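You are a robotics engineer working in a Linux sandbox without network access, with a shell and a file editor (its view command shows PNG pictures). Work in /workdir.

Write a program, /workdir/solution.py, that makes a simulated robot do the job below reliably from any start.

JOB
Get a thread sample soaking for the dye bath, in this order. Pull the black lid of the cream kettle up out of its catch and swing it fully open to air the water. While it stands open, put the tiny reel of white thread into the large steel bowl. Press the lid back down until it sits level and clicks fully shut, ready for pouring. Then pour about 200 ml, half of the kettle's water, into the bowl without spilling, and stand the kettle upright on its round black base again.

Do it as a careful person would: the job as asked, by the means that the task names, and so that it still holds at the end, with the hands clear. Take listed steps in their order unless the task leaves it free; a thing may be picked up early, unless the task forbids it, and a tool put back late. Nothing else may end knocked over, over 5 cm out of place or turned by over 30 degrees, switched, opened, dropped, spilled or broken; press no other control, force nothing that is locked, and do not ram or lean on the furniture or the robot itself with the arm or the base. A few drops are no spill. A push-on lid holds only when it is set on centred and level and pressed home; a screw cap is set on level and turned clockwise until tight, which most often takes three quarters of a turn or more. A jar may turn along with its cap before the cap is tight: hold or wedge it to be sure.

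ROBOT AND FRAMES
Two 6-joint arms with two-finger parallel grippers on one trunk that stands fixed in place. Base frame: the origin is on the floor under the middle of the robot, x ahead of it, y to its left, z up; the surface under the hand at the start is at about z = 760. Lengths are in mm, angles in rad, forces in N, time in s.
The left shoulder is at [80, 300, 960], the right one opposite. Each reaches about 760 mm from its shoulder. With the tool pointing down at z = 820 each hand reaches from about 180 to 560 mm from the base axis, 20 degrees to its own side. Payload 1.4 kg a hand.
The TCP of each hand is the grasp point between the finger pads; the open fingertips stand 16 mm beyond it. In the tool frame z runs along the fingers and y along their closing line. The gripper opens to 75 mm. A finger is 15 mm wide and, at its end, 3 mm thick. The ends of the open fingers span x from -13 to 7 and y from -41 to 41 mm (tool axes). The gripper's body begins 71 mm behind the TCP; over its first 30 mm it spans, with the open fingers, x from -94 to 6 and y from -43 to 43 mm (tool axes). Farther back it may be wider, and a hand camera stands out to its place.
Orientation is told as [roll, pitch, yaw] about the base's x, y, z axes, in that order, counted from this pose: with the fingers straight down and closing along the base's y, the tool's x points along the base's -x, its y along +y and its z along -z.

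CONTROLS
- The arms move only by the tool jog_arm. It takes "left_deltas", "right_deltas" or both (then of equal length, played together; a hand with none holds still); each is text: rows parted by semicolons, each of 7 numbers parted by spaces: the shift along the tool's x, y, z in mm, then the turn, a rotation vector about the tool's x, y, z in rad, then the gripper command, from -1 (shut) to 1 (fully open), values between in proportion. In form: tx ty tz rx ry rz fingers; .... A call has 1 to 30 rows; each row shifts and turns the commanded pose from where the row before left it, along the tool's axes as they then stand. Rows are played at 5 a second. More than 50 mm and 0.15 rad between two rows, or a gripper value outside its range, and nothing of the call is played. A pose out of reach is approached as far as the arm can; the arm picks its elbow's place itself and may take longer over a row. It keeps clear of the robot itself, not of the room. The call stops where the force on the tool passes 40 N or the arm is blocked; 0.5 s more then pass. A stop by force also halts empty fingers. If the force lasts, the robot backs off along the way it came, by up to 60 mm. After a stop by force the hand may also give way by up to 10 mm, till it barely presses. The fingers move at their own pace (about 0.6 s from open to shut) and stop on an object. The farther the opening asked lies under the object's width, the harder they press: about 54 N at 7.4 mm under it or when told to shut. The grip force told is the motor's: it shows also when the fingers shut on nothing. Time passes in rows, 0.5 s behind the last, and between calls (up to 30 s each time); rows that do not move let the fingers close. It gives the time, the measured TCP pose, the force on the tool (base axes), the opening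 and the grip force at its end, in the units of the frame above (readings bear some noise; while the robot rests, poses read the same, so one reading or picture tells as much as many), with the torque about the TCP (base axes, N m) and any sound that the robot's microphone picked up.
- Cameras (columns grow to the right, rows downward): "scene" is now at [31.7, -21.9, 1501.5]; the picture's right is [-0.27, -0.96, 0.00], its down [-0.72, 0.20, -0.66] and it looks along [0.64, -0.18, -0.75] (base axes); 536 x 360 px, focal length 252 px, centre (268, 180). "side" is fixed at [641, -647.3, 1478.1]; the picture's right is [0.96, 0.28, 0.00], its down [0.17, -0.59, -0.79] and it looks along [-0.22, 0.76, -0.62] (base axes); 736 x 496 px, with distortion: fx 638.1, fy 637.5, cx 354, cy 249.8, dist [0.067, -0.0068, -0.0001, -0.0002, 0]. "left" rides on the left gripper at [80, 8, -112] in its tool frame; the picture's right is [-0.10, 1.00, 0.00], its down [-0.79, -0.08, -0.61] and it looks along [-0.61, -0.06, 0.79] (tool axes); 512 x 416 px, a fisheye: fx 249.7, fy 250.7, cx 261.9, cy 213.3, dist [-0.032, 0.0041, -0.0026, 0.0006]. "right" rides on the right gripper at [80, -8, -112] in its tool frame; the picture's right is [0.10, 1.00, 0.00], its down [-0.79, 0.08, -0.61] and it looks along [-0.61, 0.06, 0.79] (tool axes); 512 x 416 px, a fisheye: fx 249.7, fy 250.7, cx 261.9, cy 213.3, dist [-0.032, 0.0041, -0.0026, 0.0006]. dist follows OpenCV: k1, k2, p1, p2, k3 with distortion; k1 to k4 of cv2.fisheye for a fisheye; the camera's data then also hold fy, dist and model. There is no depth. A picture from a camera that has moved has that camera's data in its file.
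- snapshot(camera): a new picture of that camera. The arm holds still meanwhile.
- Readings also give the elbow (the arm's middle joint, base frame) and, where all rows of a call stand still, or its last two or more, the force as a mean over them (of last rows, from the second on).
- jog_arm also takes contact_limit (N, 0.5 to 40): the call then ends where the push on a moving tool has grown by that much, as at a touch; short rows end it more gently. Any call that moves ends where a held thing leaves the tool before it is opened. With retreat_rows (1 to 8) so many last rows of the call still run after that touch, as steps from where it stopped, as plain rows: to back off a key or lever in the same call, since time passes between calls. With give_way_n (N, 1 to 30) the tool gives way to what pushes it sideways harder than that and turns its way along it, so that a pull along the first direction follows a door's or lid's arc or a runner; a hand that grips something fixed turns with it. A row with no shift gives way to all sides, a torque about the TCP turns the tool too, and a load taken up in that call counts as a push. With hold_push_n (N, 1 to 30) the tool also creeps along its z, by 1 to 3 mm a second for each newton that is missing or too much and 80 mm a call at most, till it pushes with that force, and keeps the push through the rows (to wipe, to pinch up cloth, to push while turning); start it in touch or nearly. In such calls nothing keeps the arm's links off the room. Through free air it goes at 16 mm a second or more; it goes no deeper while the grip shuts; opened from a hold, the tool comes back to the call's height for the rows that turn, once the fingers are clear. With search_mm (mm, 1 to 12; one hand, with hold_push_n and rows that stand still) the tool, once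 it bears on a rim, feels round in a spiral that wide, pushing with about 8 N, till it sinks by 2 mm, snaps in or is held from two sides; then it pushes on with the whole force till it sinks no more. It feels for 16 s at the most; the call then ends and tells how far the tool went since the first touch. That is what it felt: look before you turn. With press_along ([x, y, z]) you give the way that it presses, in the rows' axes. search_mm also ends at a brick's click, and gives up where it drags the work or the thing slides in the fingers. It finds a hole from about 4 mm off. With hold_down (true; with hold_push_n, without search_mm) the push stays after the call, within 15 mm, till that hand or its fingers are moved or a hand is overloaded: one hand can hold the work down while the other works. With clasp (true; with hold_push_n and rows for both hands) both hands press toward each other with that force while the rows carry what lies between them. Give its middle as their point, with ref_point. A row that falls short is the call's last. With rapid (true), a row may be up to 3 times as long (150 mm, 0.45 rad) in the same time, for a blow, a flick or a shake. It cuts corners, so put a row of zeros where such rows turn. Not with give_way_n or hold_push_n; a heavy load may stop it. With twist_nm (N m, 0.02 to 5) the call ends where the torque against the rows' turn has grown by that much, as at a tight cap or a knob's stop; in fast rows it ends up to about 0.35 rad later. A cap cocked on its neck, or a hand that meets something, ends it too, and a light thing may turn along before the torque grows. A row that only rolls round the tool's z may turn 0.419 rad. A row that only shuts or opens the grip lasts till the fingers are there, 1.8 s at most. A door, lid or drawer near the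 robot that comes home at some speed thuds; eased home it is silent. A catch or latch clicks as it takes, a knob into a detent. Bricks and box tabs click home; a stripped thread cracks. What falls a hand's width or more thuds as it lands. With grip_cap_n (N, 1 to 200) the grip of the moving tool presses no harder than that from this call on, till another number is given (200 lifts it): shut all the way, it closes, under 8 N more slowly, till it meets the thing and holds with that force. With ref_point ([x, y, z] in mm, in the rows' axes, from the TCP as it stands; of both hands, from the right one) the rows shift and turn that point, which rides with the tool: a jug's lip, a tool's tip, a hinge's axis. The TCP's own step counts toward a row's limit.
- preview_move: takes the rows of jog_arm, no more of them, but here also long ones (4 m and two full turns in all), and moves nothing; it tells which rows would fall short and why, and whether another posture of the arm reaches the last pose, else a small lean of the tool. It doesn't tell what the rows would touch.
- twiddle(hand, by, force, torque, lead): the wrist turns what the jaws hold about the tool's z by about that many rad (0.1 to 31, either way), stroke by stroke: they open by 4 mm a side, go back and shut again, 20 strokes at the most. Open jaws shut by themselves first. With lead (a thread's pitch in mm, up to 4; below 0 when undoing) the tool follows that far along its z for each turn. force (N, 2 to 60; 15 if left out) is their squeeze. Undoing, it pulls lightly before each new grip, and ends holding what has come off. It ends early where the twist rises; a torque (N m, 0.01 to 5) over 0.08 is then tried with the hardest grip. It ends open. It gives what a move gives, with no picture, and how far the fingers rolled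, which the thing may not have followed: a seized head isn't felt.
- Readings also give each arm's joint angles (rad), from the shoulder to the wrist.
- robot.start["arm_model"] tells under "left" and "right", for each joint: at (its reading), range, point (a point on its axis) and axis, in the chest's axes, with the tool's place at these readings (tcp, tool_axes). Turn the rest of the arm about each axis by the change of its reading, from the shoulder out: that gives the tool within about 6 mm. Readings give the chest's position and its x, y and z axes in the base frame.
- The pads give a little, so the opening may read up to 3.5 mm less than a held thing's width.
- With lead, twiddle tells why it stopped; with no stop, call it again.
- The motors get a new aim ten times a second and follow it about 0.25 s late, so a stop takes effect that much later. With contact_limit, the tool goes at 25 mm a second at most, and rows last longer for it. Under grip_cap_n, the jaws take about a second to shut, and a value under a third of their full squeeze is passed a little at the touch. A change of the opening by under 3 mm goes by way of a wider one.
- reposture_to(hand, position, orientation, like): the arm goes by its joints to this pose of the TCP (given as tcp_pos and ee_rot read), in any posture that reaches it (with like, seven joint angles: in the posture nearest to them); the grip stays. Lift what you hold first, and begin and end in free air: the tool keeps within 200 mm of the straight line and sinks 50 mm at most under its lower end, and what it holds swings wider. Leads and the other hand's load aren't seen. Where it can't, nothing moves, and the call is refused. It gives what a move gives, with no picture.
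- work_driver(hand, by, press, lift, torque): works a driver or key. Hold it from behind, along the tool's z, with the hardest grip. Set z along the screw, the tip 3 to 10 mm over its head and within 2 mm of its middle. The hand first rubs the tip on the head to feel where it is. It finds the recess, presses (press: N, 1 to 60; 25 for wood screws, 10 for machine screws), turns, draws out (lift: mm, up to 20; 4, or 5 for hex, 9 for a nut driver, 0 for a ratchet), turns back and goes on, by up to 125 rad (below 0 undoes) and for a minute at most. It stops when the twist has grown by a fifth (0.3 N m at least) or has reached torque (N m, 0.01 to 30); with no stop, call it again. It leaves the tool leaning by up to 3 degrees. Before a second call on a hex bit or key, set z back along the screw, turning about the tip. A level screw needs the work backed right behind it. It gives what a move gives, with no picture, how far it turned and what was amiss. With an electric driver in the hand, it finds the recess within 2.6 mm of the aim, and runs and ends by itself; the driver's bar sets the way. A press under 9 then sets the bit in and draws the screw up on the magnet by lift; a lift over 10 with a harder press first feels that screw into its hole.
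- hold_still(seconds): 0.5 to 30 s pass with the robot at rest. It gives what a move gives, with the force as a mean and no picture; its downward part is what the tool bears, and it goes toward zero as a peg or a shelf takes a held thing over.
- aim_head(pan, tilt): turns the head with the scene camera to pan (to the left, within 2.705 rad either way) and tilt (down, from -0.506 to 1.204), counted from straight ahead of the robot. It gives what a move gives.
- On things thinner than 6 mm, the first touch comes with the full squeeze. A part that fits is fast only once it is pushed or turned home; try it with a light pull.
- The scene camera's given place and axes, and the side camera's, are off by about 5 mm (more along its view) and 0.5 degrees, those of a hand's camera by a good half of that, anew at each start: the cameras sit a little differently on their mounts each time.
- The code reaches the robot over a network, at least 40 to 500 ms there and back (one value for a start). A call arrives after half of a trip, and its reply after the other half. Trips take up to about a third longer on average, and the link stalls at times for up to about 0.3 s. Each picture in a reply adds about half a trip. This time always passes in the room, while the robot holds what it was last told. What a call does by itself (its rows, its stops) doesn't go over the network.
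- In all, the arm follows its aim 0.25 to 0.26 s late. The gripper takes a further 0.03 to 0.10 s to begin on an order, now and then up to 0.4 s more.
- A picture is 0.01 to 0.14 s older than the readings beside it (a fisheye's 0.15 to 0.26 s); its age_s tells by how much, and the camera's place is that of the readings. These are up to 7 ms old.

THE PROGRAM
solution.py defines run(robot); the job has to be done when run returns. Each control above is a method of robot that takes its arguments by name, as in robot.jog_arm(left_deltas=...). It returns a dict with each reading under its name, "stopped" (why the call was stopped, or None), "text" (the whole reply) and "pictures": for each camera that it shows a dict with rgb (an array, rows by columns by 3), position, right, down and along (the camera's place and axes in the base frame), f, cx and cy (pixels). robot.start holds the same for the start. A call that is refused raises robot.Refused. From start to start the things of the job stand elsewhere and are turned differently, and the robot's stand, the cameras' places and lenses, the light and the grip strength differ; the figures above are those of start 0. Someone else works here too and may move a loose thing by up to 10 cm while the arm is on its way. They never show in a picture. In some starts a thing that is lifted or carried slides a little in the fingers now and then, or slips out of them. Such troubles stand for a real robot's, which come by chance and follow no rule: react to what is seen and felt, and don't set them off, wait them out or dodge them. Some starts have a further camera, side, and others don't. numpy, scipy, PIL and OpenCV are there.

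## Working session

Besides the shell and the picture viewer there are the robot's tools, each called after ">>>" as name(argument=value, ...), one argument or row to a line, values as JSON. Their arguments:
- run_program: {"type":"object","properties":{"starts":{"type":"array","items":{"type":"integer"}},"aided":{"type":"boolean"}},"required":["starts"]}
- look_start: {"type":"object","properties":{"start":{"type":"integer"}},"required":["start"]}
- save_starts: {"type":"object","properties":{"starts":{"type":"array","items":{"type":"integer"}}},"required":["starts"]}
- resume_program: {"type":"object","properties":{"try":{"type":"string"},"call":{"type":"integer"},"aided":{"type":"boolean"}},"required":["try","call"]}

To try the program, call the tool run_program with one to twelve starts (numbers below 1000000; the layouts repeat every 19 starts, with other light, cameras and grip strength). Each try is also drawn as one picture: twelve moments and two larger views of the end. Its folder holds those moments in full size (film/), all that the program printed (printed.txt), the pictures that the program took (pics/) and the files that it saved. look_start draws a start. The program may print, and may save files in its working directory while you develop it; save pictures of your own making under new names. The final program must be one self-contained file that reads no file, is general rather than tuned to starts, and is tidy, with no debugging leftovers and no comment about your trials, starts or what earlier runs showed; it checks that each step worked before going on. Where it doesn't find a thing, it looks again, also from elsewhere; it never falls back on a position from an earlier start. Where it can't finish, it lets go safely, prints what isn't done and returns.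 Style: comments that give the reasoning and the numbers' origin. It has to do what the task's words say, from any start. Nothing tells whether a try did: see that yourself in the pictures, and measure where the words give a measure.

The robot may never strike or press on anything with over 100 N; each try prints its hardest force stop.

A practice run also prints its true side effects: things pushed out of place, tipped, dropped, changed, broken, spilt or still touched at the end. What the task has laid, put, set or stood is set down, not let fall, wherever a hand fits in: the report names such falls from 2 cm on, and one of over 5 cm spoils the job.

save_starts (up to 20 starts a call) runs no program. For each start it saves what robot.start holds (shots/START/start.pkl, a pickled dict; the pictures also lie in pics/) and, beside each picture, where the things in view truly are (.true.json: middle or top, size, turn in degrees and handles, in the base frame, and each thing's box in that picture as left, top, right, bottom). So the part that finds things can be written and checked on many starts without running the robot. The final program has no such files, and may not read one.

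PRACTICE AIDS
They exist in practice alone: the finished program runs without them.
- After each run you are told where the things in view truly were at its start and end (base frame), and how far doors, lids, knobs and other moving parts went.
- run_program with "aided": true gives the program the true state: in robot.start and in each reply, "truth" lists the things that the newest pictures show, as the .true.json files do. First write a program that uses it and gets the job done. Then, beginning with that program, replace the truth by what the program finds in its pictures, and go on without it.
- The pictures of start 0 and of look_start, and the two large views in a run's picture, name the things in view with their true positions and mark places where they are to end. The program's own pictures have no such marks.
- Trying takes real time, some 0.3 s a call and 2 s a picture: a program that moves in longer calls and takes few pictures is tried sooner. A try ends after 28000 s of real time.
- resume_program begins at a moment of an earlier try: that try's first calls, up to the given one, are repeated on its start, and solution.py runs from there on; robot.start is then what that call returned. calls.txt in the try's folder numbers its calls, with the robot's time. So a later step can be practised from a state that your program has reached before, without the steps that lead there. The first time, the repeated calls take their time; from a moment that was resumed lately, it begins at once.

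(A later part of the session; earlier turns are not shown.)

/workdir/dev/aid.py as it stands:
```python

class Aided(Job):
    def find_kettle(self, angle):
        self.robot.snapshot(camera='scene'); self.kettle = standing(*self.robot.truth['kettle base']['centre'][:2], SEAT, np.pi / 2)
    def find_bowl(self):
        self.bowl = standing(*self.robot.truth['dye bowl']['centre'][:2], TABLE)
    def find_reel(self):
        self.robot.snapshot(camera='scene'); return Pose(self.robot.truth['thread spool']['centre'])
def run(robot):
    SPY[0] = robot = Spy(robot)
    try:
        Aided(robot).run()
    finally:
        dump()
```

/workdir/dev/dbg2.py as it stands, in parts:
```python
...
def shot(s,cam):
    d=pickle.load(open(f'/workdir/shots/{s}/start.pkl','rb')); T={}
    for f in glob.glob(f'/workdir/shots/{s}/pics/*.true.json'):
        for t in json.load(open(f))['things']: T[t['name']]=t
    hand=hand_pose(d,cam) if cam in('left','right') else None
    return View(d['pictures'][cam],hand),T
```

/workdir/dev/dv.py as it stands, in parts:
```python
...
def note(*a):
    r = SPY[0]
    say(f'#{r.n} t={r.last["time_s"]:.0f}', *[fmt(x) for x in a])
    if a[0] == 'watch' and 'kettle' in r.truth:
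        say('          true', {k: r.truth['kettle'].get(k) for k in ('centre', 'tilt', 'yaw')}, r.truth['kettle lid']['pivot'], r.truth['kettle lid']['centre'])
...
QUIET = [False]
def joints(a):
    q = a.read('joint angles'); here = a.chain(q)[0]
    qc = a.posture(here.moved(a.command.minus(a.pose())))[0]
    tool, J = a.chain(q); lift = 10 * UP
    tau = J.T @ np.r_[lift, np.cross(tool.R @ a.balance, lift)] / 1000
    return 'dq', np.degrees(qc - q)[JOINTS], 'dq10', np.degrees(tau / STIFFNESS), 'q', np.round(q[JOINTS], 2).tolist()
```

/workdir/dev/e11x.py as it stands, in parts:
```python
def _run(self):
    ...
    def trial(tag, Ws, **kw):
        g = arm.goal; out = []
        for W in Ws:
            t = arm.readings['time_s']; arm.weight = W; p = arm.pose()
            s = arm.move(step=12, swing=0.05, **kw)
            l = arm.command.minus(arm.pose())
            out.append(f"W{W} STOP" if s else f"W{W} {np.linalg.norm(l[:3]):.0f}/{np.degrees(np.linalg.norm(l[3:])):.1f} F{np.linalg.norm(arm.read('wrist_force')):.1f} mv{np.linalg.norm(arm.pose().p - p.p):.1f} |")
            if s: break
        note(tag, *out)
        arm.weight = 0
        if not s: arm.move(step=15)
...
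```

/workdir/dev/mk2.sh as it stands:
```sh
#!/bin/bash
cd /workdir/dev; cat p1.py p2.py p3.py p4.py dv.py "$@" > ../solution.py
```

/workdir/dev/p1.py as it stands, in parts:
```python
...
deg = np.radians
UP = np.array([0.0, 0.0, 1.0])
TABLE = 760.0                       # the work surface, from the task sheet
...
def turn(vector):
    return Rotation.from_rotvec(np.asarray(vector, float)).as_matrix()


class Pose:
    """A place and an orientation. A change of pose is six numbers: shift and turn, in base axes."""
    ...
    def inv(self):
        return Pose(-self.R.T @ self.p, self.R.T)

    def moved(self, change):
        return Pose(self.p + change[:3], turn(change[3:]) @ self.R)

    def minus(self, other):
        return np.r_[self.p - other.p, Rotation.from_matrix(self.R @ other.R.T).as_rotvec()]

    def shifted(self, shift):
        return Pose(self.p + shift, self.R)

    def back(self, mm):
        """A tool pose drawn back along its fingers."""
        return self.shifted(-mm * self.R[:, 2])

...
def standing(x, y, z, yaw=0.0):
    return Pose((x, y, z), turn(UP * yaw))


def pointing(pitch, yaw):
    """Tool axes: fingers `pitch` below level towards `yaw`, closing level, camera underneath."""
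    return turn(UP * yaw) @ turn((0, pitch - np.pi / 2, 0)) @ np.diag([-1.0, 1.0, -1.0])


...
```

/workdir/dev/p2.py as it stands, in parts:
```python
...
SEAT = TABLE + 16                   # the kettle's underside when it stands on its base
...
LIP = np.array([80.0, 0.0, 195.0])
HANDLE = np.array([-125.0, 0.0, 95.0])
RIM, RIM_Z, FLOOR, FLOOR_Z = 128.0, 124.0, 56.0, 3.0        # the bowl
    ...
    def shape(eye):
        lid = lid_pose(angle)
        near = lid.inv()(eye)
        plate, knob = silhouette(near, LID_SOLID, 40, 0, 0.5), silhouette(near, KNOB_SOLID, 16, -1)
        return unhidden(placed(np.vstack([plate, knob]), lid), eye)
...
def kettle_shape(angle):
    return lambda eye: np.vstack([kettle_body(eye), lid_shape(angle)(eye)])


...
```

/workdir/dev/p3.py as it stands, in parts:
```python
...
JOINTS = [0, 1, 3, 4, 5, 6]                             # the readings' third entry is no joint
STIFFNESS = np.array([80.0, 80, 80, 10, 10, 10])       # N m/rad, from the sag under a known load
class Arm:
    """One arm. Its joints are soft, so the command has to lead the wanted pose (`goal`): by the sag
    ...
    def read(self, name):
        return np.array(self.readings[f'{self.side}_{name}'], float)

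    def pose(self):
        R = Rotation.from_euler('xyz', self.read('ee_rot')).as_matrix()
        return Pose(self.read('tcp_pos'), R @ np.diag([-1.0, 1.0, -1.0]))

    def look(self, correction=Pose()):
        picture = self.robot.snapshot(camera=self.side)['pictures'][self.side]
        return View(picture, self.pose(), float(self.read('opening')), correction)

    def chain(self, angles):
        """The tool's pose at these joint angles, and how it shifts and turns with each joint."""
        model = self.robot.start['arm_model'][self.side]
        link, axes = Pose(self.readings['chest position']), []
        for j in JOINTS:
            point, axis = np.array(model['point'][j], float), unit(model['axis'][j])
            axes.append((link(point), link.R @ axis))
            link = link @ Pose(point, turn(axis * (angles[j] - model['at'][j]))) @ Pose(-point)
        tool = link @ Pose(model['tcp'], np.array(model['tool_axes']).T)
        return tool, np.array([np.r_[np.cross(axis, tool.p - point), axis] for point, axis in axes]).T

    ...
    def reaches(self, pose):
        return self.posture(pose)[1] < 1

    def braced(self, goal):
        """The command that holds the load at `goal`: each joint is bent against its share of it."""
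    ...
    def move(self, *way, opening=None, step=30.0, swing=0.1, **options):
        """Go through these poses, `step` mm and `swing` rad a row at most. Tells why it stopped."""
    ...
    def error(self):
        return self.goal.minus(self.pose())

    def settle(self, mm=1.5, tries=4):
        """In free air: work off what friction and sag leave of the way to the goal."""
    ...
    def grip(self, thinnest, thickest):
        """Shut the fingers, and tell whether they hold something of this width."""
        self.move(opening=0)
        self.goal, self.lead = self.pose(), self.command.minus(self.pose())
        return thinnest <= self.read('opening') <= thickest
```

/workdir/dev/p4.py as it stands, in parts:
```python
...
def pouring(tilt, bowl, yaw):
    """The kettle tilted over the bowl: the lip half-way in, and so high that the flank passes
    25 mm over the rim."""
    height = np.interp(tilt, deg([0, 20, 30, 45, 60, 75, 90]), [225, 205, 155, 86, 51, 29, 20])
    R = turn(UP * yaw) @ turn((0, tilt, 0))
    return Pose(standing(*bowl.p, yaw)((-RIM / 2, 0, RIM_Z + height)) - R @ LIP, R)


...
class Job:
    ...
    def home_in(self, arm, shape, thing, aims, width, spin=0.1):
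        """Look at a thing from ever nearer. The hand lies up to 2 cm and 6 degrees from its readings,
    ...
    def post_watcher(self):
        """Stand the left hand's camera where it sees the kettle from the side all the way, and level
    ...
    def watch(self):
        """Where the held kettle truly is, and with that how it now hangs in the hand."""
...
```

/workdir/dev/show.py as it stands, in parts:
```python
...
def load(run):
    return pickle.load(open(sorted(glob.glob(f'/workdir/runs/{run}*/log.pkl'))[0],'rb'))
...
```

```bash
cd /workdir/dev; cat > t10.py <<'EOF'
exec(open('p1.py').read()+open('p2.py').read()+open('p3.py').read()+open('p4.py').read())
from dbg2 import *
class R: pass
r=R(); r.start=pickle.load(open('/workdir/shots/0/start.pkl','rb'))
arm=Arm(r,'right',dict(r.start)); arm.readings['right_joint angles']=[0.1,0.6,0,2.2,-0.8,1.6,0]
lay=[]
for s in range(19):
    v,T=shot(s,'scene'); lay.append((s,T['kettle base']['centre'][:2],T['dye bowl']['centre'][:2]))
print([(s,k,b) for s,k,b in lay])
for pitch in (10,25,35,45,55):
    hold=Pose(HANDLE,pointing(deg(pitch),deg(-90))).back(-10).inv()
    arm.balance=hold((-8,0,70)); arm.weight=10.7
    out=[]
    for s,k,b in lay:
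        K=standing(*k,SEAT,np.pi/2); B=standing(*b,TABLE)
        g=K@hold.inv(); l=arm.braced(g).minus(g)
        ok=[]
        for yaw in (50,60,70,80,90,100,110,120,130):
            if all(arm.reaches(pouring(deg(t),B,deg(yaw))@hold.inv()) for t in (45,80)): ok.append(yaw)
        g2=pouring(deg(76),B,deg(90))@hold.inv(); l2=arm.braced(g2).minus(g2)
        out.append(f'{s}:{np.linalg.norm(l[:3]):.0f}/{np.degrees(np.linalg.norm(l[3:])):.0f},{np.linalg.norm(l2[:3]):.0f} {ok[:1]+ok[-1:]}')
    print(pitch,*out)
EOF
python3 t10.py
```

```text
[(0, [560.0, -140.0], [580.0, 120.0]), (1, [610.0, -90.0], [667.0, 194.0]), (2, [610.0, -140.0], [645.0, 112.0]), (3, [610.0, -140.0], [654.0, 111.0]), (4, [560.0, -90.0], [593.0, 196.0]), (5, [510.0, -90.0], [514.0, 181.0]), (6, [560.0, -190.0], [603.0, 82.0]), (7, [610.0, -140.0], [637.0, 129.0]), (8, [610.0, -140.0], [630.0, 120.0]), (9, [560.0, -140.0], [580.0, 120.0]), (10, [560.0, -140.0], [571.0, 110.0]), (11, [560.0, -140.0], [580.0, 120.0]), (12, [560.0, -140.0], [590.0, 125.0]), (13, [560.0, -140.0], [571.0, 143.0]), (14, [610.0, -90.0], [630.0, 170.0]), (15, [560.0, -90.0], [561.0, 171.0]), (16, [610.0, -140.0], [640.0, 106.0]), (17, [510.0, -140.0], [520.0, 107.0]), (18, [610.0, -140.0], [638.0, 132.0])]
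10 0:113/22,86 [70, 130] 1:127/24,104 [] 2:122/23,102 [60, 110] 3:122/23,104 [60, 110] 4:118/24,87 [70, 120] 5:110/24,69 [80, 130] 6:106/20,93 [70, 120] 7:122/23,99 [70, 110] 8:122/23,98 [70, 120] 9:113/22,86 [70, 130] 10:113/22,84 [70, 130] 11:113/22,86 [70, 130] 12:113/22,88 [70, 120] 13:113/22,83 [70, 130] 14:127/24,96 [70, 110] 15:118/24,80 [70, 130] 16:122/23,101 [60, 110] 17:105/22,72 [70, 130] 18:122/23,99 [70, 110]
25 0:109/21,69 [80, 120] 1:122/22,69 [] 2:117/21,83 [80, 100] 3:117/21,85 [80, 100] 4:115/22,72 [100, 100] 5:108/22,58 [90, 130] 6:103/19,76 [70, 120] 7:117/21,81 [80, 110] 8:117/21,80 [80, 110] 9:109/21,69 [80, 120] 10:109/21,68 [80, 120] 11:109/21,69 [80, 120] 12:109/21,71 [80, 120] 13:109/21,67 [80, 120] 14:122/22,78 [] 15:115/22,66 [80, 120] 16:117/21,83 [80, 110] 17:102/20,58 [80, 130] 18:117/21,81 [80, 100]
35 0:102/19,64 [90, 110] 1:114/20,64 [] 2:109/19,69 [] 3:109/19,69 [] 4:108/20,66 [] 5:102/20,62 [90, 120] 6:96/17,67 [80, 110] 7:109/19,67 [] 8:109/19,69 [] 9:102/19,64 [90, 110] 10:102/19,62 [90, 120] 11:102/19,64 [90, 110] 12:102/19,66 [90, 110] 13:102/19,64 [90, 110] 14:114/20,66 [] 15:108/20,64 [100, 110] 16:109/19,71 [] 17:96/18,55 [90, 130] 18:109/19,67 []
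45 0:91/17,66 [] 1:103/18,59 [] 2:98/17,65 [] 3:98/17,65 [] 4:97/18,62 [] 5:91/18,63 [110, 110] 6:86/16,65 [] 7:98/17,63 [] 8:98/17,65 [] 9:91/17,66 [] 10:91/17,65 [100, 100] 11:91/17,66 [] 12:91/17,65 [] 13:91/17,64 [] 14:103/18,61 [] 15:97/18,64 [] 16:98/17,65 [] 17:86/16,62 [100, 120] 18:98/17,63 []
55 0:79/15,62 [] 1:89/16,58 [] 2:85/15,62 [] 3:85/15,61 [] 4:83/16,57 [] 5:79/15,57 [] 6:74/14,63 [] 7:85/15,61 [] 8:85/15,62 [] 9:79/15,62 [] 10:79/15,62 [] 11:79/15,62 [] 12:79/15,62 [] 13:79/15,60 [] 14:89/16,59 [] 15:83/16,58 [] 16:85/15,62 [] 17:74/14,61 [] 18:85/15,61 []
```

```bash
cd /workdir/dev; cat > e12x.py <<'EOF'
def _run(self):
    for arm in (self.right, self.left):
        arm.move(arm.goal.shifted((-40, 0, 130)))
    self.find_kettle(0); self.find_bowl(); self.post_watcher()
    def at_handle(back):
        return lambda kettle: kettle @ Pose(HANDLE, pointing(deg(20), deg(-90))).back(back)
    arm = self.right; arm.opening = 55; QUIET[0] = True
    kettle = self.home_in(arm, kettle_shape(0), self.kettle, [at_handle(120), at_handle(45)], 9)
    arm.move(at_handle(-10)(kettle), step=10); arm.settle(); arm.grip(17, 26)
    self.hold = arm.pose().inv() @ self.kettle
    arm.balance = self.hold((-8, 0, 70))
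    g = arm.goal; top = g.shifted(UP * 200)
    arm.weight = 7; arm.move(step=12, swing=0.05)
    arm.weight = 10.7
    def go(*way):
        lead = arm.lead.copy()
        s = arm.move(*way, step=20, swing=0.05)
        if s:
            arm.command = arm.braced(arm.pose()); arm.lead = lead; arm.goal = top
            return 'STOP'
        l = arm.command.minus(arm.pose())
        return f"{np.linalg.norm(l[:3]):.0f}/{np.degrees(np.linalg.norm(l[3:])):.1f} F{np.linalg.norm(arm.read('wrist_force')):.1f}"
    def trial(tag, *way):
        out = [go(*way)]
        if out[-1] != 'STOP': out += [arm.read('wrist_force'), arm.error()[:3], joints(arm)[1]]
        while out[-1] is not None and len(out) < 9 and not (isinstance(out[-1], str) and out[-1] == 'STOP'): out.append(go(top))
        note(tag, *out)
    trial('lift', g, top)
    self.watch()
    for rep in range(2):
        for tag, d in (('up', (0, 0, -40)), ('down', (0, 0, 40)), ('fwd', (-40, 0, 0)), ('back', (40, 0, 0)), ('upback', (30, 0, -30)), ('upfwd', (-30, 0, -30))):
            trial(tag, top.shifted(d), top)
    self.watch()
    go(top)
    self.left.look(self.level)
    c = arm.command.shifted((0, 0, 20))
    try:
        r = self.robot.reposture_to(hand='right', position=c.p.tolist(), orientation=Rotation.from_matrix(c.R @ np.diag([-1., 1, -1])).as_euler('xyz').tolist())
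        p = arm.pose(); arm.readings.update(r); note('reposture', r['stopped'], arm.pose().minus(p), r['text'].split('\n')[17:])
    except Exception as e: note('refused', e)
Aided.run = _run
EOF
./mk2.sh aid.py e12x.py
```

```text
(no output)
```

>>> run_program(
  starts=[0],
  aided=true,
)

```text
start 0: the program ran to its end; ended at 84 s after 36 calls; force stops 0; side effects: kettle tipped; spilled 179 ml or g; kettle is still touched; something was spilt; picture: runs/015_start0/film.png
truly, at the start (base frame, mm): kettle lid middle [561.0, -143.0, 975.0], turned to -0.0 degrees (shut 0.0, open 82.0); thread spool middle [393.0, 220.0, 781.0], turned -48.0 degrees; dye bowl middle [580.0, 120.0, 822.0], turned -90.0 degrees; kettle middle [560.0, -171.0, 874.0], turned -90.0 degrees; kettle switch middle [463.0, -195.0, 798.0], turned to 0.0 degrees (shut 0.0, open 14.0); kettle plug middle [540.0, -380.0, 781.0], turned -90.0 degrees; kettle base cord middle [569.0, -268.0, 769.0]; kettle base middle [560.0, -140.0, 771.0], turned -90.0 degrees; ball winder core middle [740.0, -180.0, 807.0], turned -90.0 degrees; ball winder core middle [800.0, -260.0, 807.0], turned -90.0 degrees; ball winder crank middle [660.0, -620.0, 823.0], turned to 0.0 degrees (shut 0.0, open 360.0); taut yarn hank middle [676.0, 600.0, 813.0], turned -90.0 degrees
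truly, at the end (base frame, mm): kettle lid middle [644.0, -233.0, 905.0], turned to -0.0 degrees (shut 0.0, open 82.0); thread spool middle [393.0, 220.0, 781.0], turned -48.0 degrees; dye bowl middle [580.0, 120.0, 822.0], turned -90.0 degrees; kettle middle [540.0, -237.0, 902.0], turned -156.0 degrees; kettle base top [560.0, -140.0, 777.0], turned 0.0 degrees; kettle switch middle [455.0, -145.0, 914.0], turned to -0.0 degrees (shut 0.0, open 14.0); kettle base cord middle [569.0, -268.0, 769.0]; kettle plug middle [540.0, -380.0, 781.0], turned -90.0 degrees; kettle base middle [560.0, -140.0, 771.0], turned -90.0 degrees; ball winder core middle [740.0, -180.0, 807.0], turned -90.0 degrees; ball winder core middle [800.0, -260.0, 807.0], turned -90.0 degrees; empty spool middle [800.0, -40.0, 811.0], turned -90.0 degrees; full spool middle [870.0, -110.0, 811.0], turned -90.0 degrees; ball winder crank middle [660.0, -620.0, 823.0], turned to 0.0 degrees (shut 0.0, open 360.0); empty spool middle [820.0, 40.0, 811.0], turned -90.0 degrees; ball winder chuck middle [810.0, -548.0, 811.0], turned to 0.0 degrees (shut 0.0, open 360.0)
truly, parts that move: kettle lid turns from 0 (shut) to 82 (open) degrees: -0 at the start, -0 to -0 on the way, -0 at the end; kettle switch turns from 0 (shut) to 14 (open) degrees: 0 at the start, 0 to 0 on the way, -0 at the end; ball winder crank turns from 0 (shut) to 360 (open) degrees: 0 at the start, 0 to 0 on the way, 0 at the end; ball winder chuck turns from 0 (shut) to 360 (open) degrees: 0 at the start, 0 to 0 on the way, 0 at the end
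```

```bash
cd /workdir; grep -v '!!' runs/015*/notes.txt | cut -c1-600
```

```text
#3 t=4 post [ 340.  130. 1025.] True
      fit #5 kettle_shape 0.85 [-14.    6.9 -25.6] [ 1.6  3.5 -0. ]
      fit #5 bowl_shape 0.86 [-13.8   2.9 -18.9] [ 0.8  2.6 -0.2]
#5 t=7 levelled <[ 560.  -137.7  776. ] [ 0.5  0.2 90. ]> <[580.9 118.  760. ] [-0.9 -0.4 -0.2]>
#16 t=30 lift STOP
#17 t=30 watch 0.81 <[ 484.2 -177.2  826.4] [22.7 15.1 79.8]> 16.27 [right [ 514.3 -286.7  935.9] err [ 55.4  20.  125. ] [  8.9 -24.6   0.8] lag [37.  18.2 66.6] [  7.3 -13.9   0.3] F [ -1.4   1.1 -13. ] op 22.3]
          true {'centre': [542.0, -205.0, 916.0], 'tilt': 24, 'yaw': -115.0} [569.0, -216.0, 1017.0] [593.0, -166.0, 999.0]
#18 t=36 up STOP
#19 t=39 down STOP
#20 t=43 fwd STOP
#21 t=46 back STOP
#22 t=50 upback STOP
#24 t=54 upfwd 107/20.1 F16.4 [ -8.9  -0.6 -13.8] [ 1.5 -8.9 -5.4] [ -1.2  -2.7  -4.5 -11.1  -2.8   7. ] STOP
#25 t=58 up STOP
#26 t=62 down STOP
#28 t=66 fwd 119/21.7 F17.5 [-10.3   0.  -14.1] [ 4.6 -9.2  6.6] [ -1.1  -3.1  -5.2 -11.7  -2.5   7. ] STOP
#29 t=70 back STOP
#30 t=73 upback STOP
#32 t=78 upfwd 102/19.1 F16.4 [ -8.7  -1.1 -13.9] [ 0.  -9.8 -9.6] [-1.4 -2.6 -4.6 -9.9 -3.   7.2] STOP
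#33 t=78 watch 0.22 <[ 512.6 -142.6  872.9] [17.3  7.2 76.8]> 7.51 [right [ 527.5 -262.1  971.9] err [42.2 -4.6 89. ] [  1.4 -17.1   0.3] lag [34.1 19.9 84. ] [  8.8 -16.    0.7] F [ -0.3  -0.7 -10.6] op 21.3]
          true {'centre': [544.0, -257.0, 905.0], 'tilt': 72, 'yaw': -174.0} [630.0, -254.0, 966.0] [648.0, -252.0, 910.0]
#36 t=84 reposture None [-1.3 13.1  8.4  0.1  0.  -0. ] ['chest position: [0.3, -0.0, 959.9]', 'chest axes: [[1.0, 0.0, -0.0002], [0.0, 1.0, 0.0001], [0.0002, -0.0001, 1.0]]', 'head pan, tilt: [-0.276, 0.846]', 'stops so far: 14']
```

```bash
cd /workdir/dev; cat > e13x.py <<'EOF'
def _run(self):
    for arm in (self.right, self.left):
        arm.move(arm.goal.shifted((-40, 0, 130)))
    self.find_kettle(0); self.find_bowl(); self.post_watcher()
    def at_handle(back):
        return lambda kettle: kettle @ Pose(HANDLE, pointing(deg(15), deg(-90))).back(back)
    arm = self.right; arm.opening = 55; QUIET[0] = True
    kettle = self.home_in(arm, kettle_shape(0), self.kettle, [at_handle(120), at_handle(45)], 9)
    arm.move(at_handle(-10)(kettle), step=10); arm.settle(); arm.grip(17, 26)
    self.hold = arm.pose().inv() @ self.kettle
    arm.balance = self.hold((-8, 0, 70))
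    g = arm.goal
    def go(goal, W):
        arm.weight = W; arm.goal = goal; c = arm.command = arm.braced(goal).moved(arm.lead); t = arm.readings['time_s']
        try:
            r = self.robot.reposture_to(hand='right', position=c.p.tolist(), orientation=Rotation.from_matrix(c.R @ np.diag([-1., 1, -1])).as_euler('xyz').tolist(), like=arm.read('joint angles').tolist())
        except Exception as e:
            note('refused', W, e); return True
        arm.readings.update(r); note('W', W, 'dt', r['time_s'] - t, r['stopped'], joints(arm)[1]); self.watch()
        return r['stopped']
    arm.weight = 6; arm.move(step=12, swing=0.05)
    for W in (7.5, 9, 10, 10.7, 11.3):
        if go(g, W): return
    for h in (10, 20, 40, 80, 140, 80, 40, 20, 10, 0):
        if go(g.shifted(UP * h), 11.3): return
    for W in (9, 6, 3, 0):
        if go(g, W): return
Aided.run = _run
EOF
./mk2.sh aid.py e13x.py
```

```text
(no output)
```

>>> run_program(
  starts=[0],
  aided=true,
)

```text
start 0: the program ran to its end; ended at 71 s after 53 calls; force stops 0; side effects: kettle is still touched; picture: runs/016_start0/film.png
truly, at the start (base frame, mm): kettle lid middle [561.0, -143.0, 975.0], turned to -0.0 degrees (shut 0.0, open 82.0); thread spool middle [393.0, 220.0, 781.0], turned -48.0 degrees; dye bowl middle [580.0, 120.0, 822.0], turned -90.0 degrees; kettle middle [560.0, -171.0, 874.0], turned -90.0 degrees; kettle switch middle [463.0, -195.0, 798.0], turned to 0.0 degrees (shut 0.0, open 14.0); kettle plug middle [540.0, -380.0, 781.0], turned -90.0 degrees; kettle base cord middle [569.0, -268.0, 769.0]; kettle base middle [560.0, -140.0, 771.0], turned -90.0 degrees; ball winder core middle [740.0, -180.0, 807.0], turned -90.0 degrees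; ball winder core middle [800.0, -260.0, 807.0], turned -90.0 degrees; ball winder crank middle [660.0, -620.0, 823.0], turned to 0.0 degrees (shut 0.0, open 360.0); taut yarn hank middle [676.0, 600.0, 813.0], turned -90.0 degrees
truly, at the end (base frame, mm): kettle lid middle [561.0, -144.0, 975.0], turned to -0.0 degrees (shut 0.0, open 82.0); thread spool middle [393.0, 220.0, 781.0], turned -48.0 degrees; dye bowl middle [580.0, 120.0, 822.0], turned -90.0 degrees; kettle middle [561.0, -172.0, 874.0], turned -90.0 degrees; kettle base top [560.0, -140.0, 777.0], turned 0.0 degrees; kettle base cord middle [569.0, -268.0, 769.0]; kettle plug middle [540.0, -380.0, 781.0], turned -90.0 degrees; kettle switch middle [464.0, -195.0, 798.0], turned to -0.0 degrees (shut 0.0, open 14.0); kettle base middle [560.0, -140.0, 772.0], turned -90.0 degrees; ball winder core middle [740.0, -180.0, 807.0], turned -90.0 degrees; ball winder core middle [800.0, -260.0, 807.0], turned -90.0 degrees; empty spool middle [800.0, -40.0, 811.0], turned -90.0 degrees; full spool middle [870.0, -110.0, 811.0], turned -90.0 degrees; ball winder crank middle [660.0, -620.0, 823.0], turned to 0.0 degrees (shut 0.0, open 360.0); ball winder chuck middle [810.0, -548.0, 811.0], turned to 0.0 degrees (shut 0.0, open 360.0); empty spool middle [820.0, 40.0, 811.0], turned -90.0 degrees
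truly, parts that move: kettle lid turns from 0 (shut) to 82 (open) degrees: -0 at the start, -0 to -0 on the way, -0 at the end; kettle switch turns from 0 (shut) to 14 (open) degrees: 0 at the start, 0 to 0 on the way, -0 at the end; ball winder crank turns from 0 (shut) to 360 (open) degrees: 0 at the start, 0 to 0 on the way, 0 at the end; ball winder chuck turns from 0 (shut) to 360 (open) degrees: 0 at the start, 0 to 0 on the way, 0 at the end
```

```bash
cd /workdir; grep -v 'fit #' runs/016*/notes.txt | cut -c1-260 | sed 's/ op 2.*//' | grep -v '  true'
```

```text
#3 t=4 post [ 340.  130. 1025.] True
#5 t=7 levelled <[ 559.8 -137.9  776. ] [ 0.4  0.4 89.9]> <[580.7 118.  760. ] [-0.9 -0.3 -0.2]>
#16 t=26 W 7.50 dt 1.00 None [-0.  -2.1 -2.  -9.5 -0.9  6.5]
#17 t=26 watch 0.83 <[ 560.2 -137.5  777.1] [ 0.5 -0.2 90.2]> -0.23 [right [ 570.5 -265.9  861.6] err [-1.2 -1.7 -2.7] [-0.4  0.6 -0.2] lag [25.3  9.8 69.7] [  7.9 -13.4  -0.2] F [-1.9 -1.1 -5.9]
#18 t=29 W 9 dt 2.50 None [ -0.1  -2.6  -2.3 -11.4  -1.4   7.1]
#19 t=29 watch 0.85 <[ 561.  -137.4  777.3] [ 0.7 -0.7 89.8]> -0.66 [right [ 570.5 -265.8  861.9] err [-1.2 -1.8 -3. ] [-0.7  0.7  0.2] lag [28.6 11.5 84.7] [  8.8 -16.1   0.4] F [ 0.3 -0.3 -6.7]
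#20 t=31 W 10 dt 2.50 None [ -0.1  -2.9  -2.5 -12.9  -1.6   7.4]
#21 t=31 watch 0.83 <[ 560.9 -136.8  777.3] [ 1.  -1.2 89.6]> -1.22 [right [ 570.6 -265.7  862.2] err [-1.3 -1.9 -3.3] [-0.9  0.6  0.4] lag [30.4 12.6 94.7] [  9.3 -18.    0.7] F [  0.1  -0.3 -11.5]
#22 t=34 W 10.70 dt 2.40 None [  0.2  -3.3  -2.7 -13.5  -1.5   7.8]
#23 t=34 watch 0.82 <[ 561.3 -136.9  777.4] [ 0.9 -1.2 89.5]> -1.24 [right [ 570.9 -267.1  861.8] err [-1.6 -0.5 -2.9] [-1.   0.7  0.5] lag [ 31.2  14.8 102.3] [  9.8 -19.2   0.9] F [-4.2 -1.  -7.8]
#24 t=36 W 11.30 dt 2.50 None [  0.1  -3.3  -2.7 -14.6  -1.7   7.7]
#25 t=36 watch 0.79 <[ 561.5 -136.   778.2] [ 0.8 -1.4 89.4]> -1.41 [right [ 570.9 -266.1  862.2] err [-1.6 -1.5 -3.3] [-1.4  0.6  0.6] lag [ 32.1  14.5 108.1] [  9.9 -20.3   1.1] F [-2.6  0.5 -8.6]
#26 t=38 W 11.30 dt 2.30 None [  0.1  -5.1  -2.9 -13.1  -1.7   7.7]
#27 t=38 watch 0.80 <[ 560.5 -136.   778.6] [ 0.9 -1.3 89.4]> -1.28 [right [ 570.5 -266.3  862.8] err [-1.2 -1.3  6.1] [-1.4  0.4  0.6] lag [ 31.8  14.6 118.3] [  9.9 -20.6   1.1] F [  1.    0.6 -17. ]
#28 t=41 W 11.30 dt 2.40 None [  0.   -5.2  -3.1 -14.5  -1.7   7.7]
#29 t=41 watch 0.82 <[ 553.9 -136.5  780. ] [ 2.6 -1.  89.2]> -1.05 [right [ 566.7 -266.   864.5] err [ 2.6 -1.6 14.4] [-1.2 -1.4  0.6] lag [ 34.8  14.3 127.4] [ 10.1 -22.5   0.9] F [  2.3   0.6 -18.3]
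#30 t=43 W 11.30 dt 2.30 None [ -0.   -5.4  -4.1 -15.1  -2.    7.7]
#31 t=43 watch 0.81 <[ 546.6 -138.4  791.1] [ 4.1 -0.4 89. ]> -0.36 [right [ 561.2 -267.   876.1] err [ 8.1 -0.6 22.8] [-1.  -3.   0.8] lag [ 38.6  15.1 137.5] [ 10.3 -24.3   1. ] F [  0.6  -0.4 -17.8]
#32 t=45 W 11.30 dt 2.40 None [  0.1  -5.3  -4.3 -14.6  -1.9   7.5]
#33 t=45 watch 0.76 <[ 551.  -136.9  833.8] [ 3.2 -0.7 89.1]> -0.68 [right [ 564.4 -267.6  919.1] err [ 4.9  0.  19.8] [-1.2 -2.3  0.9] lag [ 31.6  15.3 137.7] [ 10.1 -23.8   1.2] F [ -0.5  -0.6 -17.8]
#34 t=48 W 11.30 dt 2.50 None [  0.1  -4.9  -4.2 -15.3  -2.    7.5]
#35 t=48 watch 0.83 <[ 552.7 -135.9  896.2] [ 2.7  0.1 88.6]> 0.08 [right [ 566.1 -267.2  981. ] err [ 3.2 -0.4 17.9] [-1.3 -2.4  1. ] lag [ 23.1  14.3 139.6] [ 10.  -24.1   1.2] F [  0.1   0.  -15. ]
#36 t=50 W 11.30 dt 2.50 None [  0.   -4.1  -3.4 -16.5  -2.1   7.4]
#37 t=50 watch 0.77 <[ 551.9 -136.4  842.9] [ 3.1 -0.8 88.7]> -0.75 [right [ 565.3 -267.4  927.7] err [ 4.  -0.2 11.2] [-1.3 -2.2  1.1] lag [ 30.7  15.1 129.1] [ 10.  -23.7   1.3] F [ 0.1  0.1 -9.5]
#38 t=53 W 11.30 dt 2.50 None [  0.   -4.1  -3.2 -16.3  -2.    7.4]
#39 t=53 watch 0.77 <[ 552.6 -137.   805.4] [ 2.6 -0.6 88.4]> -0.57 [right [ 565.4 -267.1  888.6] err [ 3.9 -0.5 10.3] [-1.3 -2.   1. ] lag [ 34.4  15.2 125. ] [  9.9 -23.3   1.2] F [-0.3 -0.4 -8.3]
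#40 t=55 W 11.30 dt 2.40 None [ -0.   -3.6  -2.7 -17.1  -2.2   7.5]
#41 t=55 watch 0.79 <[ 554.3 -137.9  787.9] [ 2.5 -0.5 88.6]> -0.48 [right [ 566.1 -266.9  871.5] err [ 3.2 -0.7  7.4] [-1.2 -1.9  1.1] lag [ 35.4  15.2 120.4] [ 10.  -23.    1.3] F [ 0.1 -0.1 -7.8]
#42 t=58 W 11.30 dt 2.40 None [  0.1  -3.5  -2.7 -16.6  -2.    7.5]
#43 t=58 watch 0.76 <[ 555.7 -137.2  780.7] [ 2.1 -0.7 88.4]> -0.66 [right [ 567.3 -267.2  863.8] err [ 2.  -0.4  5.1] [-1.3 -1.4  1. ] lag [ 35.   15.5 117.4] [  9.9 -22.5   1.3] F [-0.2  0.5 -6.8]
#44 t=60 W 11.30 dt 2.40 None [  0.1  -3.2  -2.5 -15.4  -2.    7.5]
#45 t=60 watch 0.82 <[ 561.8 -136.9  778.6] [ 0.9 -1.1 88.7]> -1.13 [right [ 570.8 -266.7  861.8] err [-1.5 -0.9 -2.9] [-1.5  0.2  1. ] lag [ 32.2  15.1 108.5] [  9.7 -20.8   1.3] F [-0.4  0.  -5.5]
#46 t=63 W 9 dt 2.50 None [ -0.1  -2.5  -2.1 -12.3  -1.9   6.1]
#47 t=63 watch 0.82 <[ 561.8 -136.5  778.5] [ 1.  -1.3 88.8]> -1.25 [right [ 570.3 -266.7  860.9] err [-1.  -0.9 -2. ] [-1.4  0.1  0.9] lag [28.8 12.4 85.7] [  8.  -16.7   1. ] F [-1.5  0.  -3.6]
#48 t=65 W 6 dt 2.40 None [ 0.  -1.6 -1.3 -8.3 -1.3  4.9]
#49 t=65 watch 0.83 <[ 560.7 -136.   777. ] [ 1.3 -1.2 89.3]> -1.20 [right [ 570.6 -267.7  860.4] err [-1.3  0.1 -1.5] [-0.8  0.1  0.6] lag [21.3  9.7 55.8] [  6.1 -11.1   0.4] F [-1.9  0.  -2.5]
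#50 t=68 W 3 dt 2.50 None [-0.3 -0.6 -0.7 -4.4 -1.3  3.8]
#51 t=68 watch 0.82 <[ 561.  -137.1  775.8] [ 0.9 -0.2 89.9]> -0.20 [right [ 570.1 -266.6  860.3] err [-0.8 -1.  -1.4] [0.1 0.1 0.3] lag [12.   4.7 26.3] [ 4.5 -5.5  0. ] F [0.5 0.1 0.5]
#52 t=70 W 0 dt 2.40 None [-0.3  0.3  0.1 -0.5 -0.8  2.1]
#53 t=70 watch 0.82 <[ 561.2 -137.4  775.6] [ 0.8 -0.1 90. ]> -0.10 [right [ 570.1 -267.4  859.4] err [-0.8 -0.2 -0.5] [0.4 0.  0.1] lag [-0.1  1.3 -1.4] [ 2.3 -0.1 -0.1] F [-0.6  1.4  0.8]
```

```bash
cd /workdir/dev; cat > t11.py <<'EOF'
exec(open('p1.py').read()+open('p2.py').read()+open('p3.py').read()+open('p4.py').read())
from dbg2 import *
class R: pass
r=R(); r.start=pickle.load(open('/workdir/shots/0/start.pkl','rb'))
arm=Arm(r,'right',dict(r.start))
rng=np.array(r.start['arm_model']['right']['range'])[JOINTS].T.copy(); rng[0,2]=0.3
def ik(pose,q):
    q=np.array(q,float); scale=np.repeat([1,200],3)
    for _ in range(60):
        tool,J=arm.chain(q); e=pose.minus(tool)*scale; J=J*scale[:,None]
        if np.linalg.norm(e)<.5: break
        c=np.linalg.solve(J.T@J+25*np.eye(6),J.T@e); q[JOINTS]+=c/max(1,np.abs(c).max()/.3)
    return q,np.linalg.norm(e)
def pouring(tilt,home,bowl,yaw,inset,side=0):
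    f=min(tilt/deg(50),1)
    h=np.interp(tilt,deg([0,20,30,45,60,75,90]),[146,140,125,86,51,29,20])
    y=home.yaw()+f*(yaw-home.yaw())
    lip=(1-f)*home(LIP)+f*standing(*bowl.p,yaw)((inset-RIM,side,0)); lip[2]=TABLE+RIM_Z+h
    Rm=turn(UP*y)@turn((0,tilt,0)); return Pose(lip-Rm@LIP,Rm)
lay=[]
for s in (0,1,3,4,5,6,14,17):
    v,T=shot(s,'scene'); lay.append((s,T['kettle base']['centre'][:2],T['dye bowl']['centre'][:2]))
np.set_printoptions(precision=2)
for s,k,b in lay:
  K=standing(*k,SEAT,np.pi/2); B=standing(*b,TABLE); print(s,k,b)
  for pitch in (15,22,30):
    hold=Pose(HANDLE,pointing(deg(pitch),deg(-90))).back(-10).inv(); bal=hold((-8,0,70)); out=[]
    for yaw in (70,80,90,100):
        q=[0.1,0.6,0,2.2,-0.8,1.6,0]; worst=(9,)
        for t in (-1,0,25,50,65,80):
            g=(K if t<0 else pouring(deg(t),K,B,deg(yaw),55,15))@hold.inv(); q,miss=ik(g,q)
            tool,J=arm.chain(q); lift=12.6*UP; qc=q[JOINTS]+J.T@np.r_[lift,np.cross(tool.R@bal,lift)]/1000/STIFFNESS
            m=np.minimum(np.minimum(q[JOINTS],qc)-rng[0],rng[1]-np.maximum(q[JOINTS],qc))
            worst=min(worst,(round(float(m.min()),2) if miss<1 else -9,int(m.argmin())+1,t))
        out.append((yaw,worst))
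    print('   ',pitch,*out)
EOF
python3 t11.py
```

```text
0 [560.0, -140.0] [580.0, 120.0]
    15 (70, (0.06, 5, 80)) (80, (0.27, 4, -1)) (90, (0.27, 4, -1)) (100, (0.27, 4, -1))
    22 (70, (-0.14, 5, 80)) (80, (0.19, 5, 80)) (90, (0.44, 5, 80)) (100, (0.54, 4, -1))
    30 (70, (-9, 4, 65)) (80, (0.01, 5, 80)) (90, (0.28, 5, 80)) (100, (0.53, 5, 80))
1 [610.0, -90.0] [667.0, 194.0]
    15 (70, (-9, 3, 80)) (80, (-9, 3, 80)) (90, (0.09, 3, 80)) (100, (-0.12, 3, 80))
    22 (70, (-9, 5, 65)) (80, (-9, 3, 80)) (90, (-9, 3, 80)) (100, (-9, 3, 65))
    30 (70, (-9, 3, 50)) (80, (-9, 3, 50)) (90, (-9, 3, 50)) (100, (-9, 3, 50))
3 [610.0, -140.0] [654.0, 111.0]
    15 (70, (0.19, 5, 80)) (80, (0.39, 4, -1)) (90, (0.39, 4, -1)) (100, (0.39, 4, -1))
    22 (70, (0.03, 5, 80)) (80, (0.3, 5, 80)) (90, (0.55, 5, 80)) (100, (0.62, 3, 80))
    30 (70, (-9, 3, 65)) (80, (0.14, 5, 80)) (90, (0.37, 3, 80)) (100, (0.35, 3, 80))
4 [560.0, -90.0] [593.0, 196.0]
    15 (70, (-0.07, 5, 80)) (80, (0.24, 5, 80)) (90, (0.28, 4, -1)) (100, (0.28, 4, -1))
    22 (70, (-9, 5, 65)) (80, (0.09, 5, 80)) (90, (0.35, 5, 80)) (100, (0.55, 4, -1))
    30 (70, (-9, 3, 50)) (80, (-9, 3, 65)) (90, (0.13, 3, 80)) (100, (0.29, 3, 80))
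5 [510.0, -90.0] [514.0, 181.0]
    15 (70, (-9, 4, 80)) (80, (0.12, 5, 80)) (90, (0.17, 4, -1)) (100, (0.17, 4, -1))
    22 (70, (-9, 4, 65)) (80, (-0.06, 5, 80)) (90, (0.25, 5, 80)) (100, (0.46, 4, -1))
    30 (70, (-9, 4, 65)) (80, (-9, 4, 80)) (90, (0.08, 5, 80)) (100, (0.34, 5, 80))
6 [560.0, -190.0] [603.0, 82.0]
    15 (70, (0.16, 5, 80)) (80, (0.29, 4, -1)) (90, (0.29, 4, -1)) (100, (0.29, 4, -1))
    22 (70, (0.0, 5, 80)) (80, (0.29, 5, 80)) (90, (0.54, 5, 80)) (100, (0.55, 4, -1))
    30 (70, (-9, 5, 80)) (80, (0.12, 5, 80)) (90, (0.38, 5, 80)) (100, (0.62, 5, 80))
14 [610.0, -90.0] [630.0, 170.0]
    15 (70, (0.06, 5, 80)) (80, (0.32, 5, 80)) (90, (0.4, 4, -1)) (100, (0.4, 4, -1))
    22 (70, (-9, 5, 80)) (80, (0.18, 5, 80)) (90, (0.43, 5, 80)) (100, (0.48, 3, 80))
    30 (70, (-9, 3, 50)) (80, (-9, 5, 80)) (90, (-9, 3, 80)) (100, (-0.04, 3, 80))
17 [510.0, -140.0] [520.0, 107.0]
    15 (70, (-0.07, 5, 80)) (80, (0.16, 4, -1)) (90, (0.16, 4, -1)) (100, (0.16, 4, -1))
    22 (70, (-9, 4, 80)) (80, (0.1, 5, 80)) (90, (0.38, 5, 80)) (100, (0.44, 4, -1))
    30 (70, (-9, 4, 80)) (80, (-0.09, 5, 80)) (90, (0.21, 5, 80)) (100, (0.47, 5, 80))
```

```bash
cd /workdir/dev; ./show.py 016 33 35 --full --raw --H=620; cp /tmp/a.png /tmp/b.png; ./show.py 009 127 --full --raw --H=620; python3 -c "
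import cv2,numpy as np
a=cv2.imread('/tmp/a.png');b=cv2.imread('/tmp/b.png');cv2.imwrite('/tmp/a.png',np.hstack([b[:,b.shape[1]//2:],a]))"
```

```text
(no output)
```

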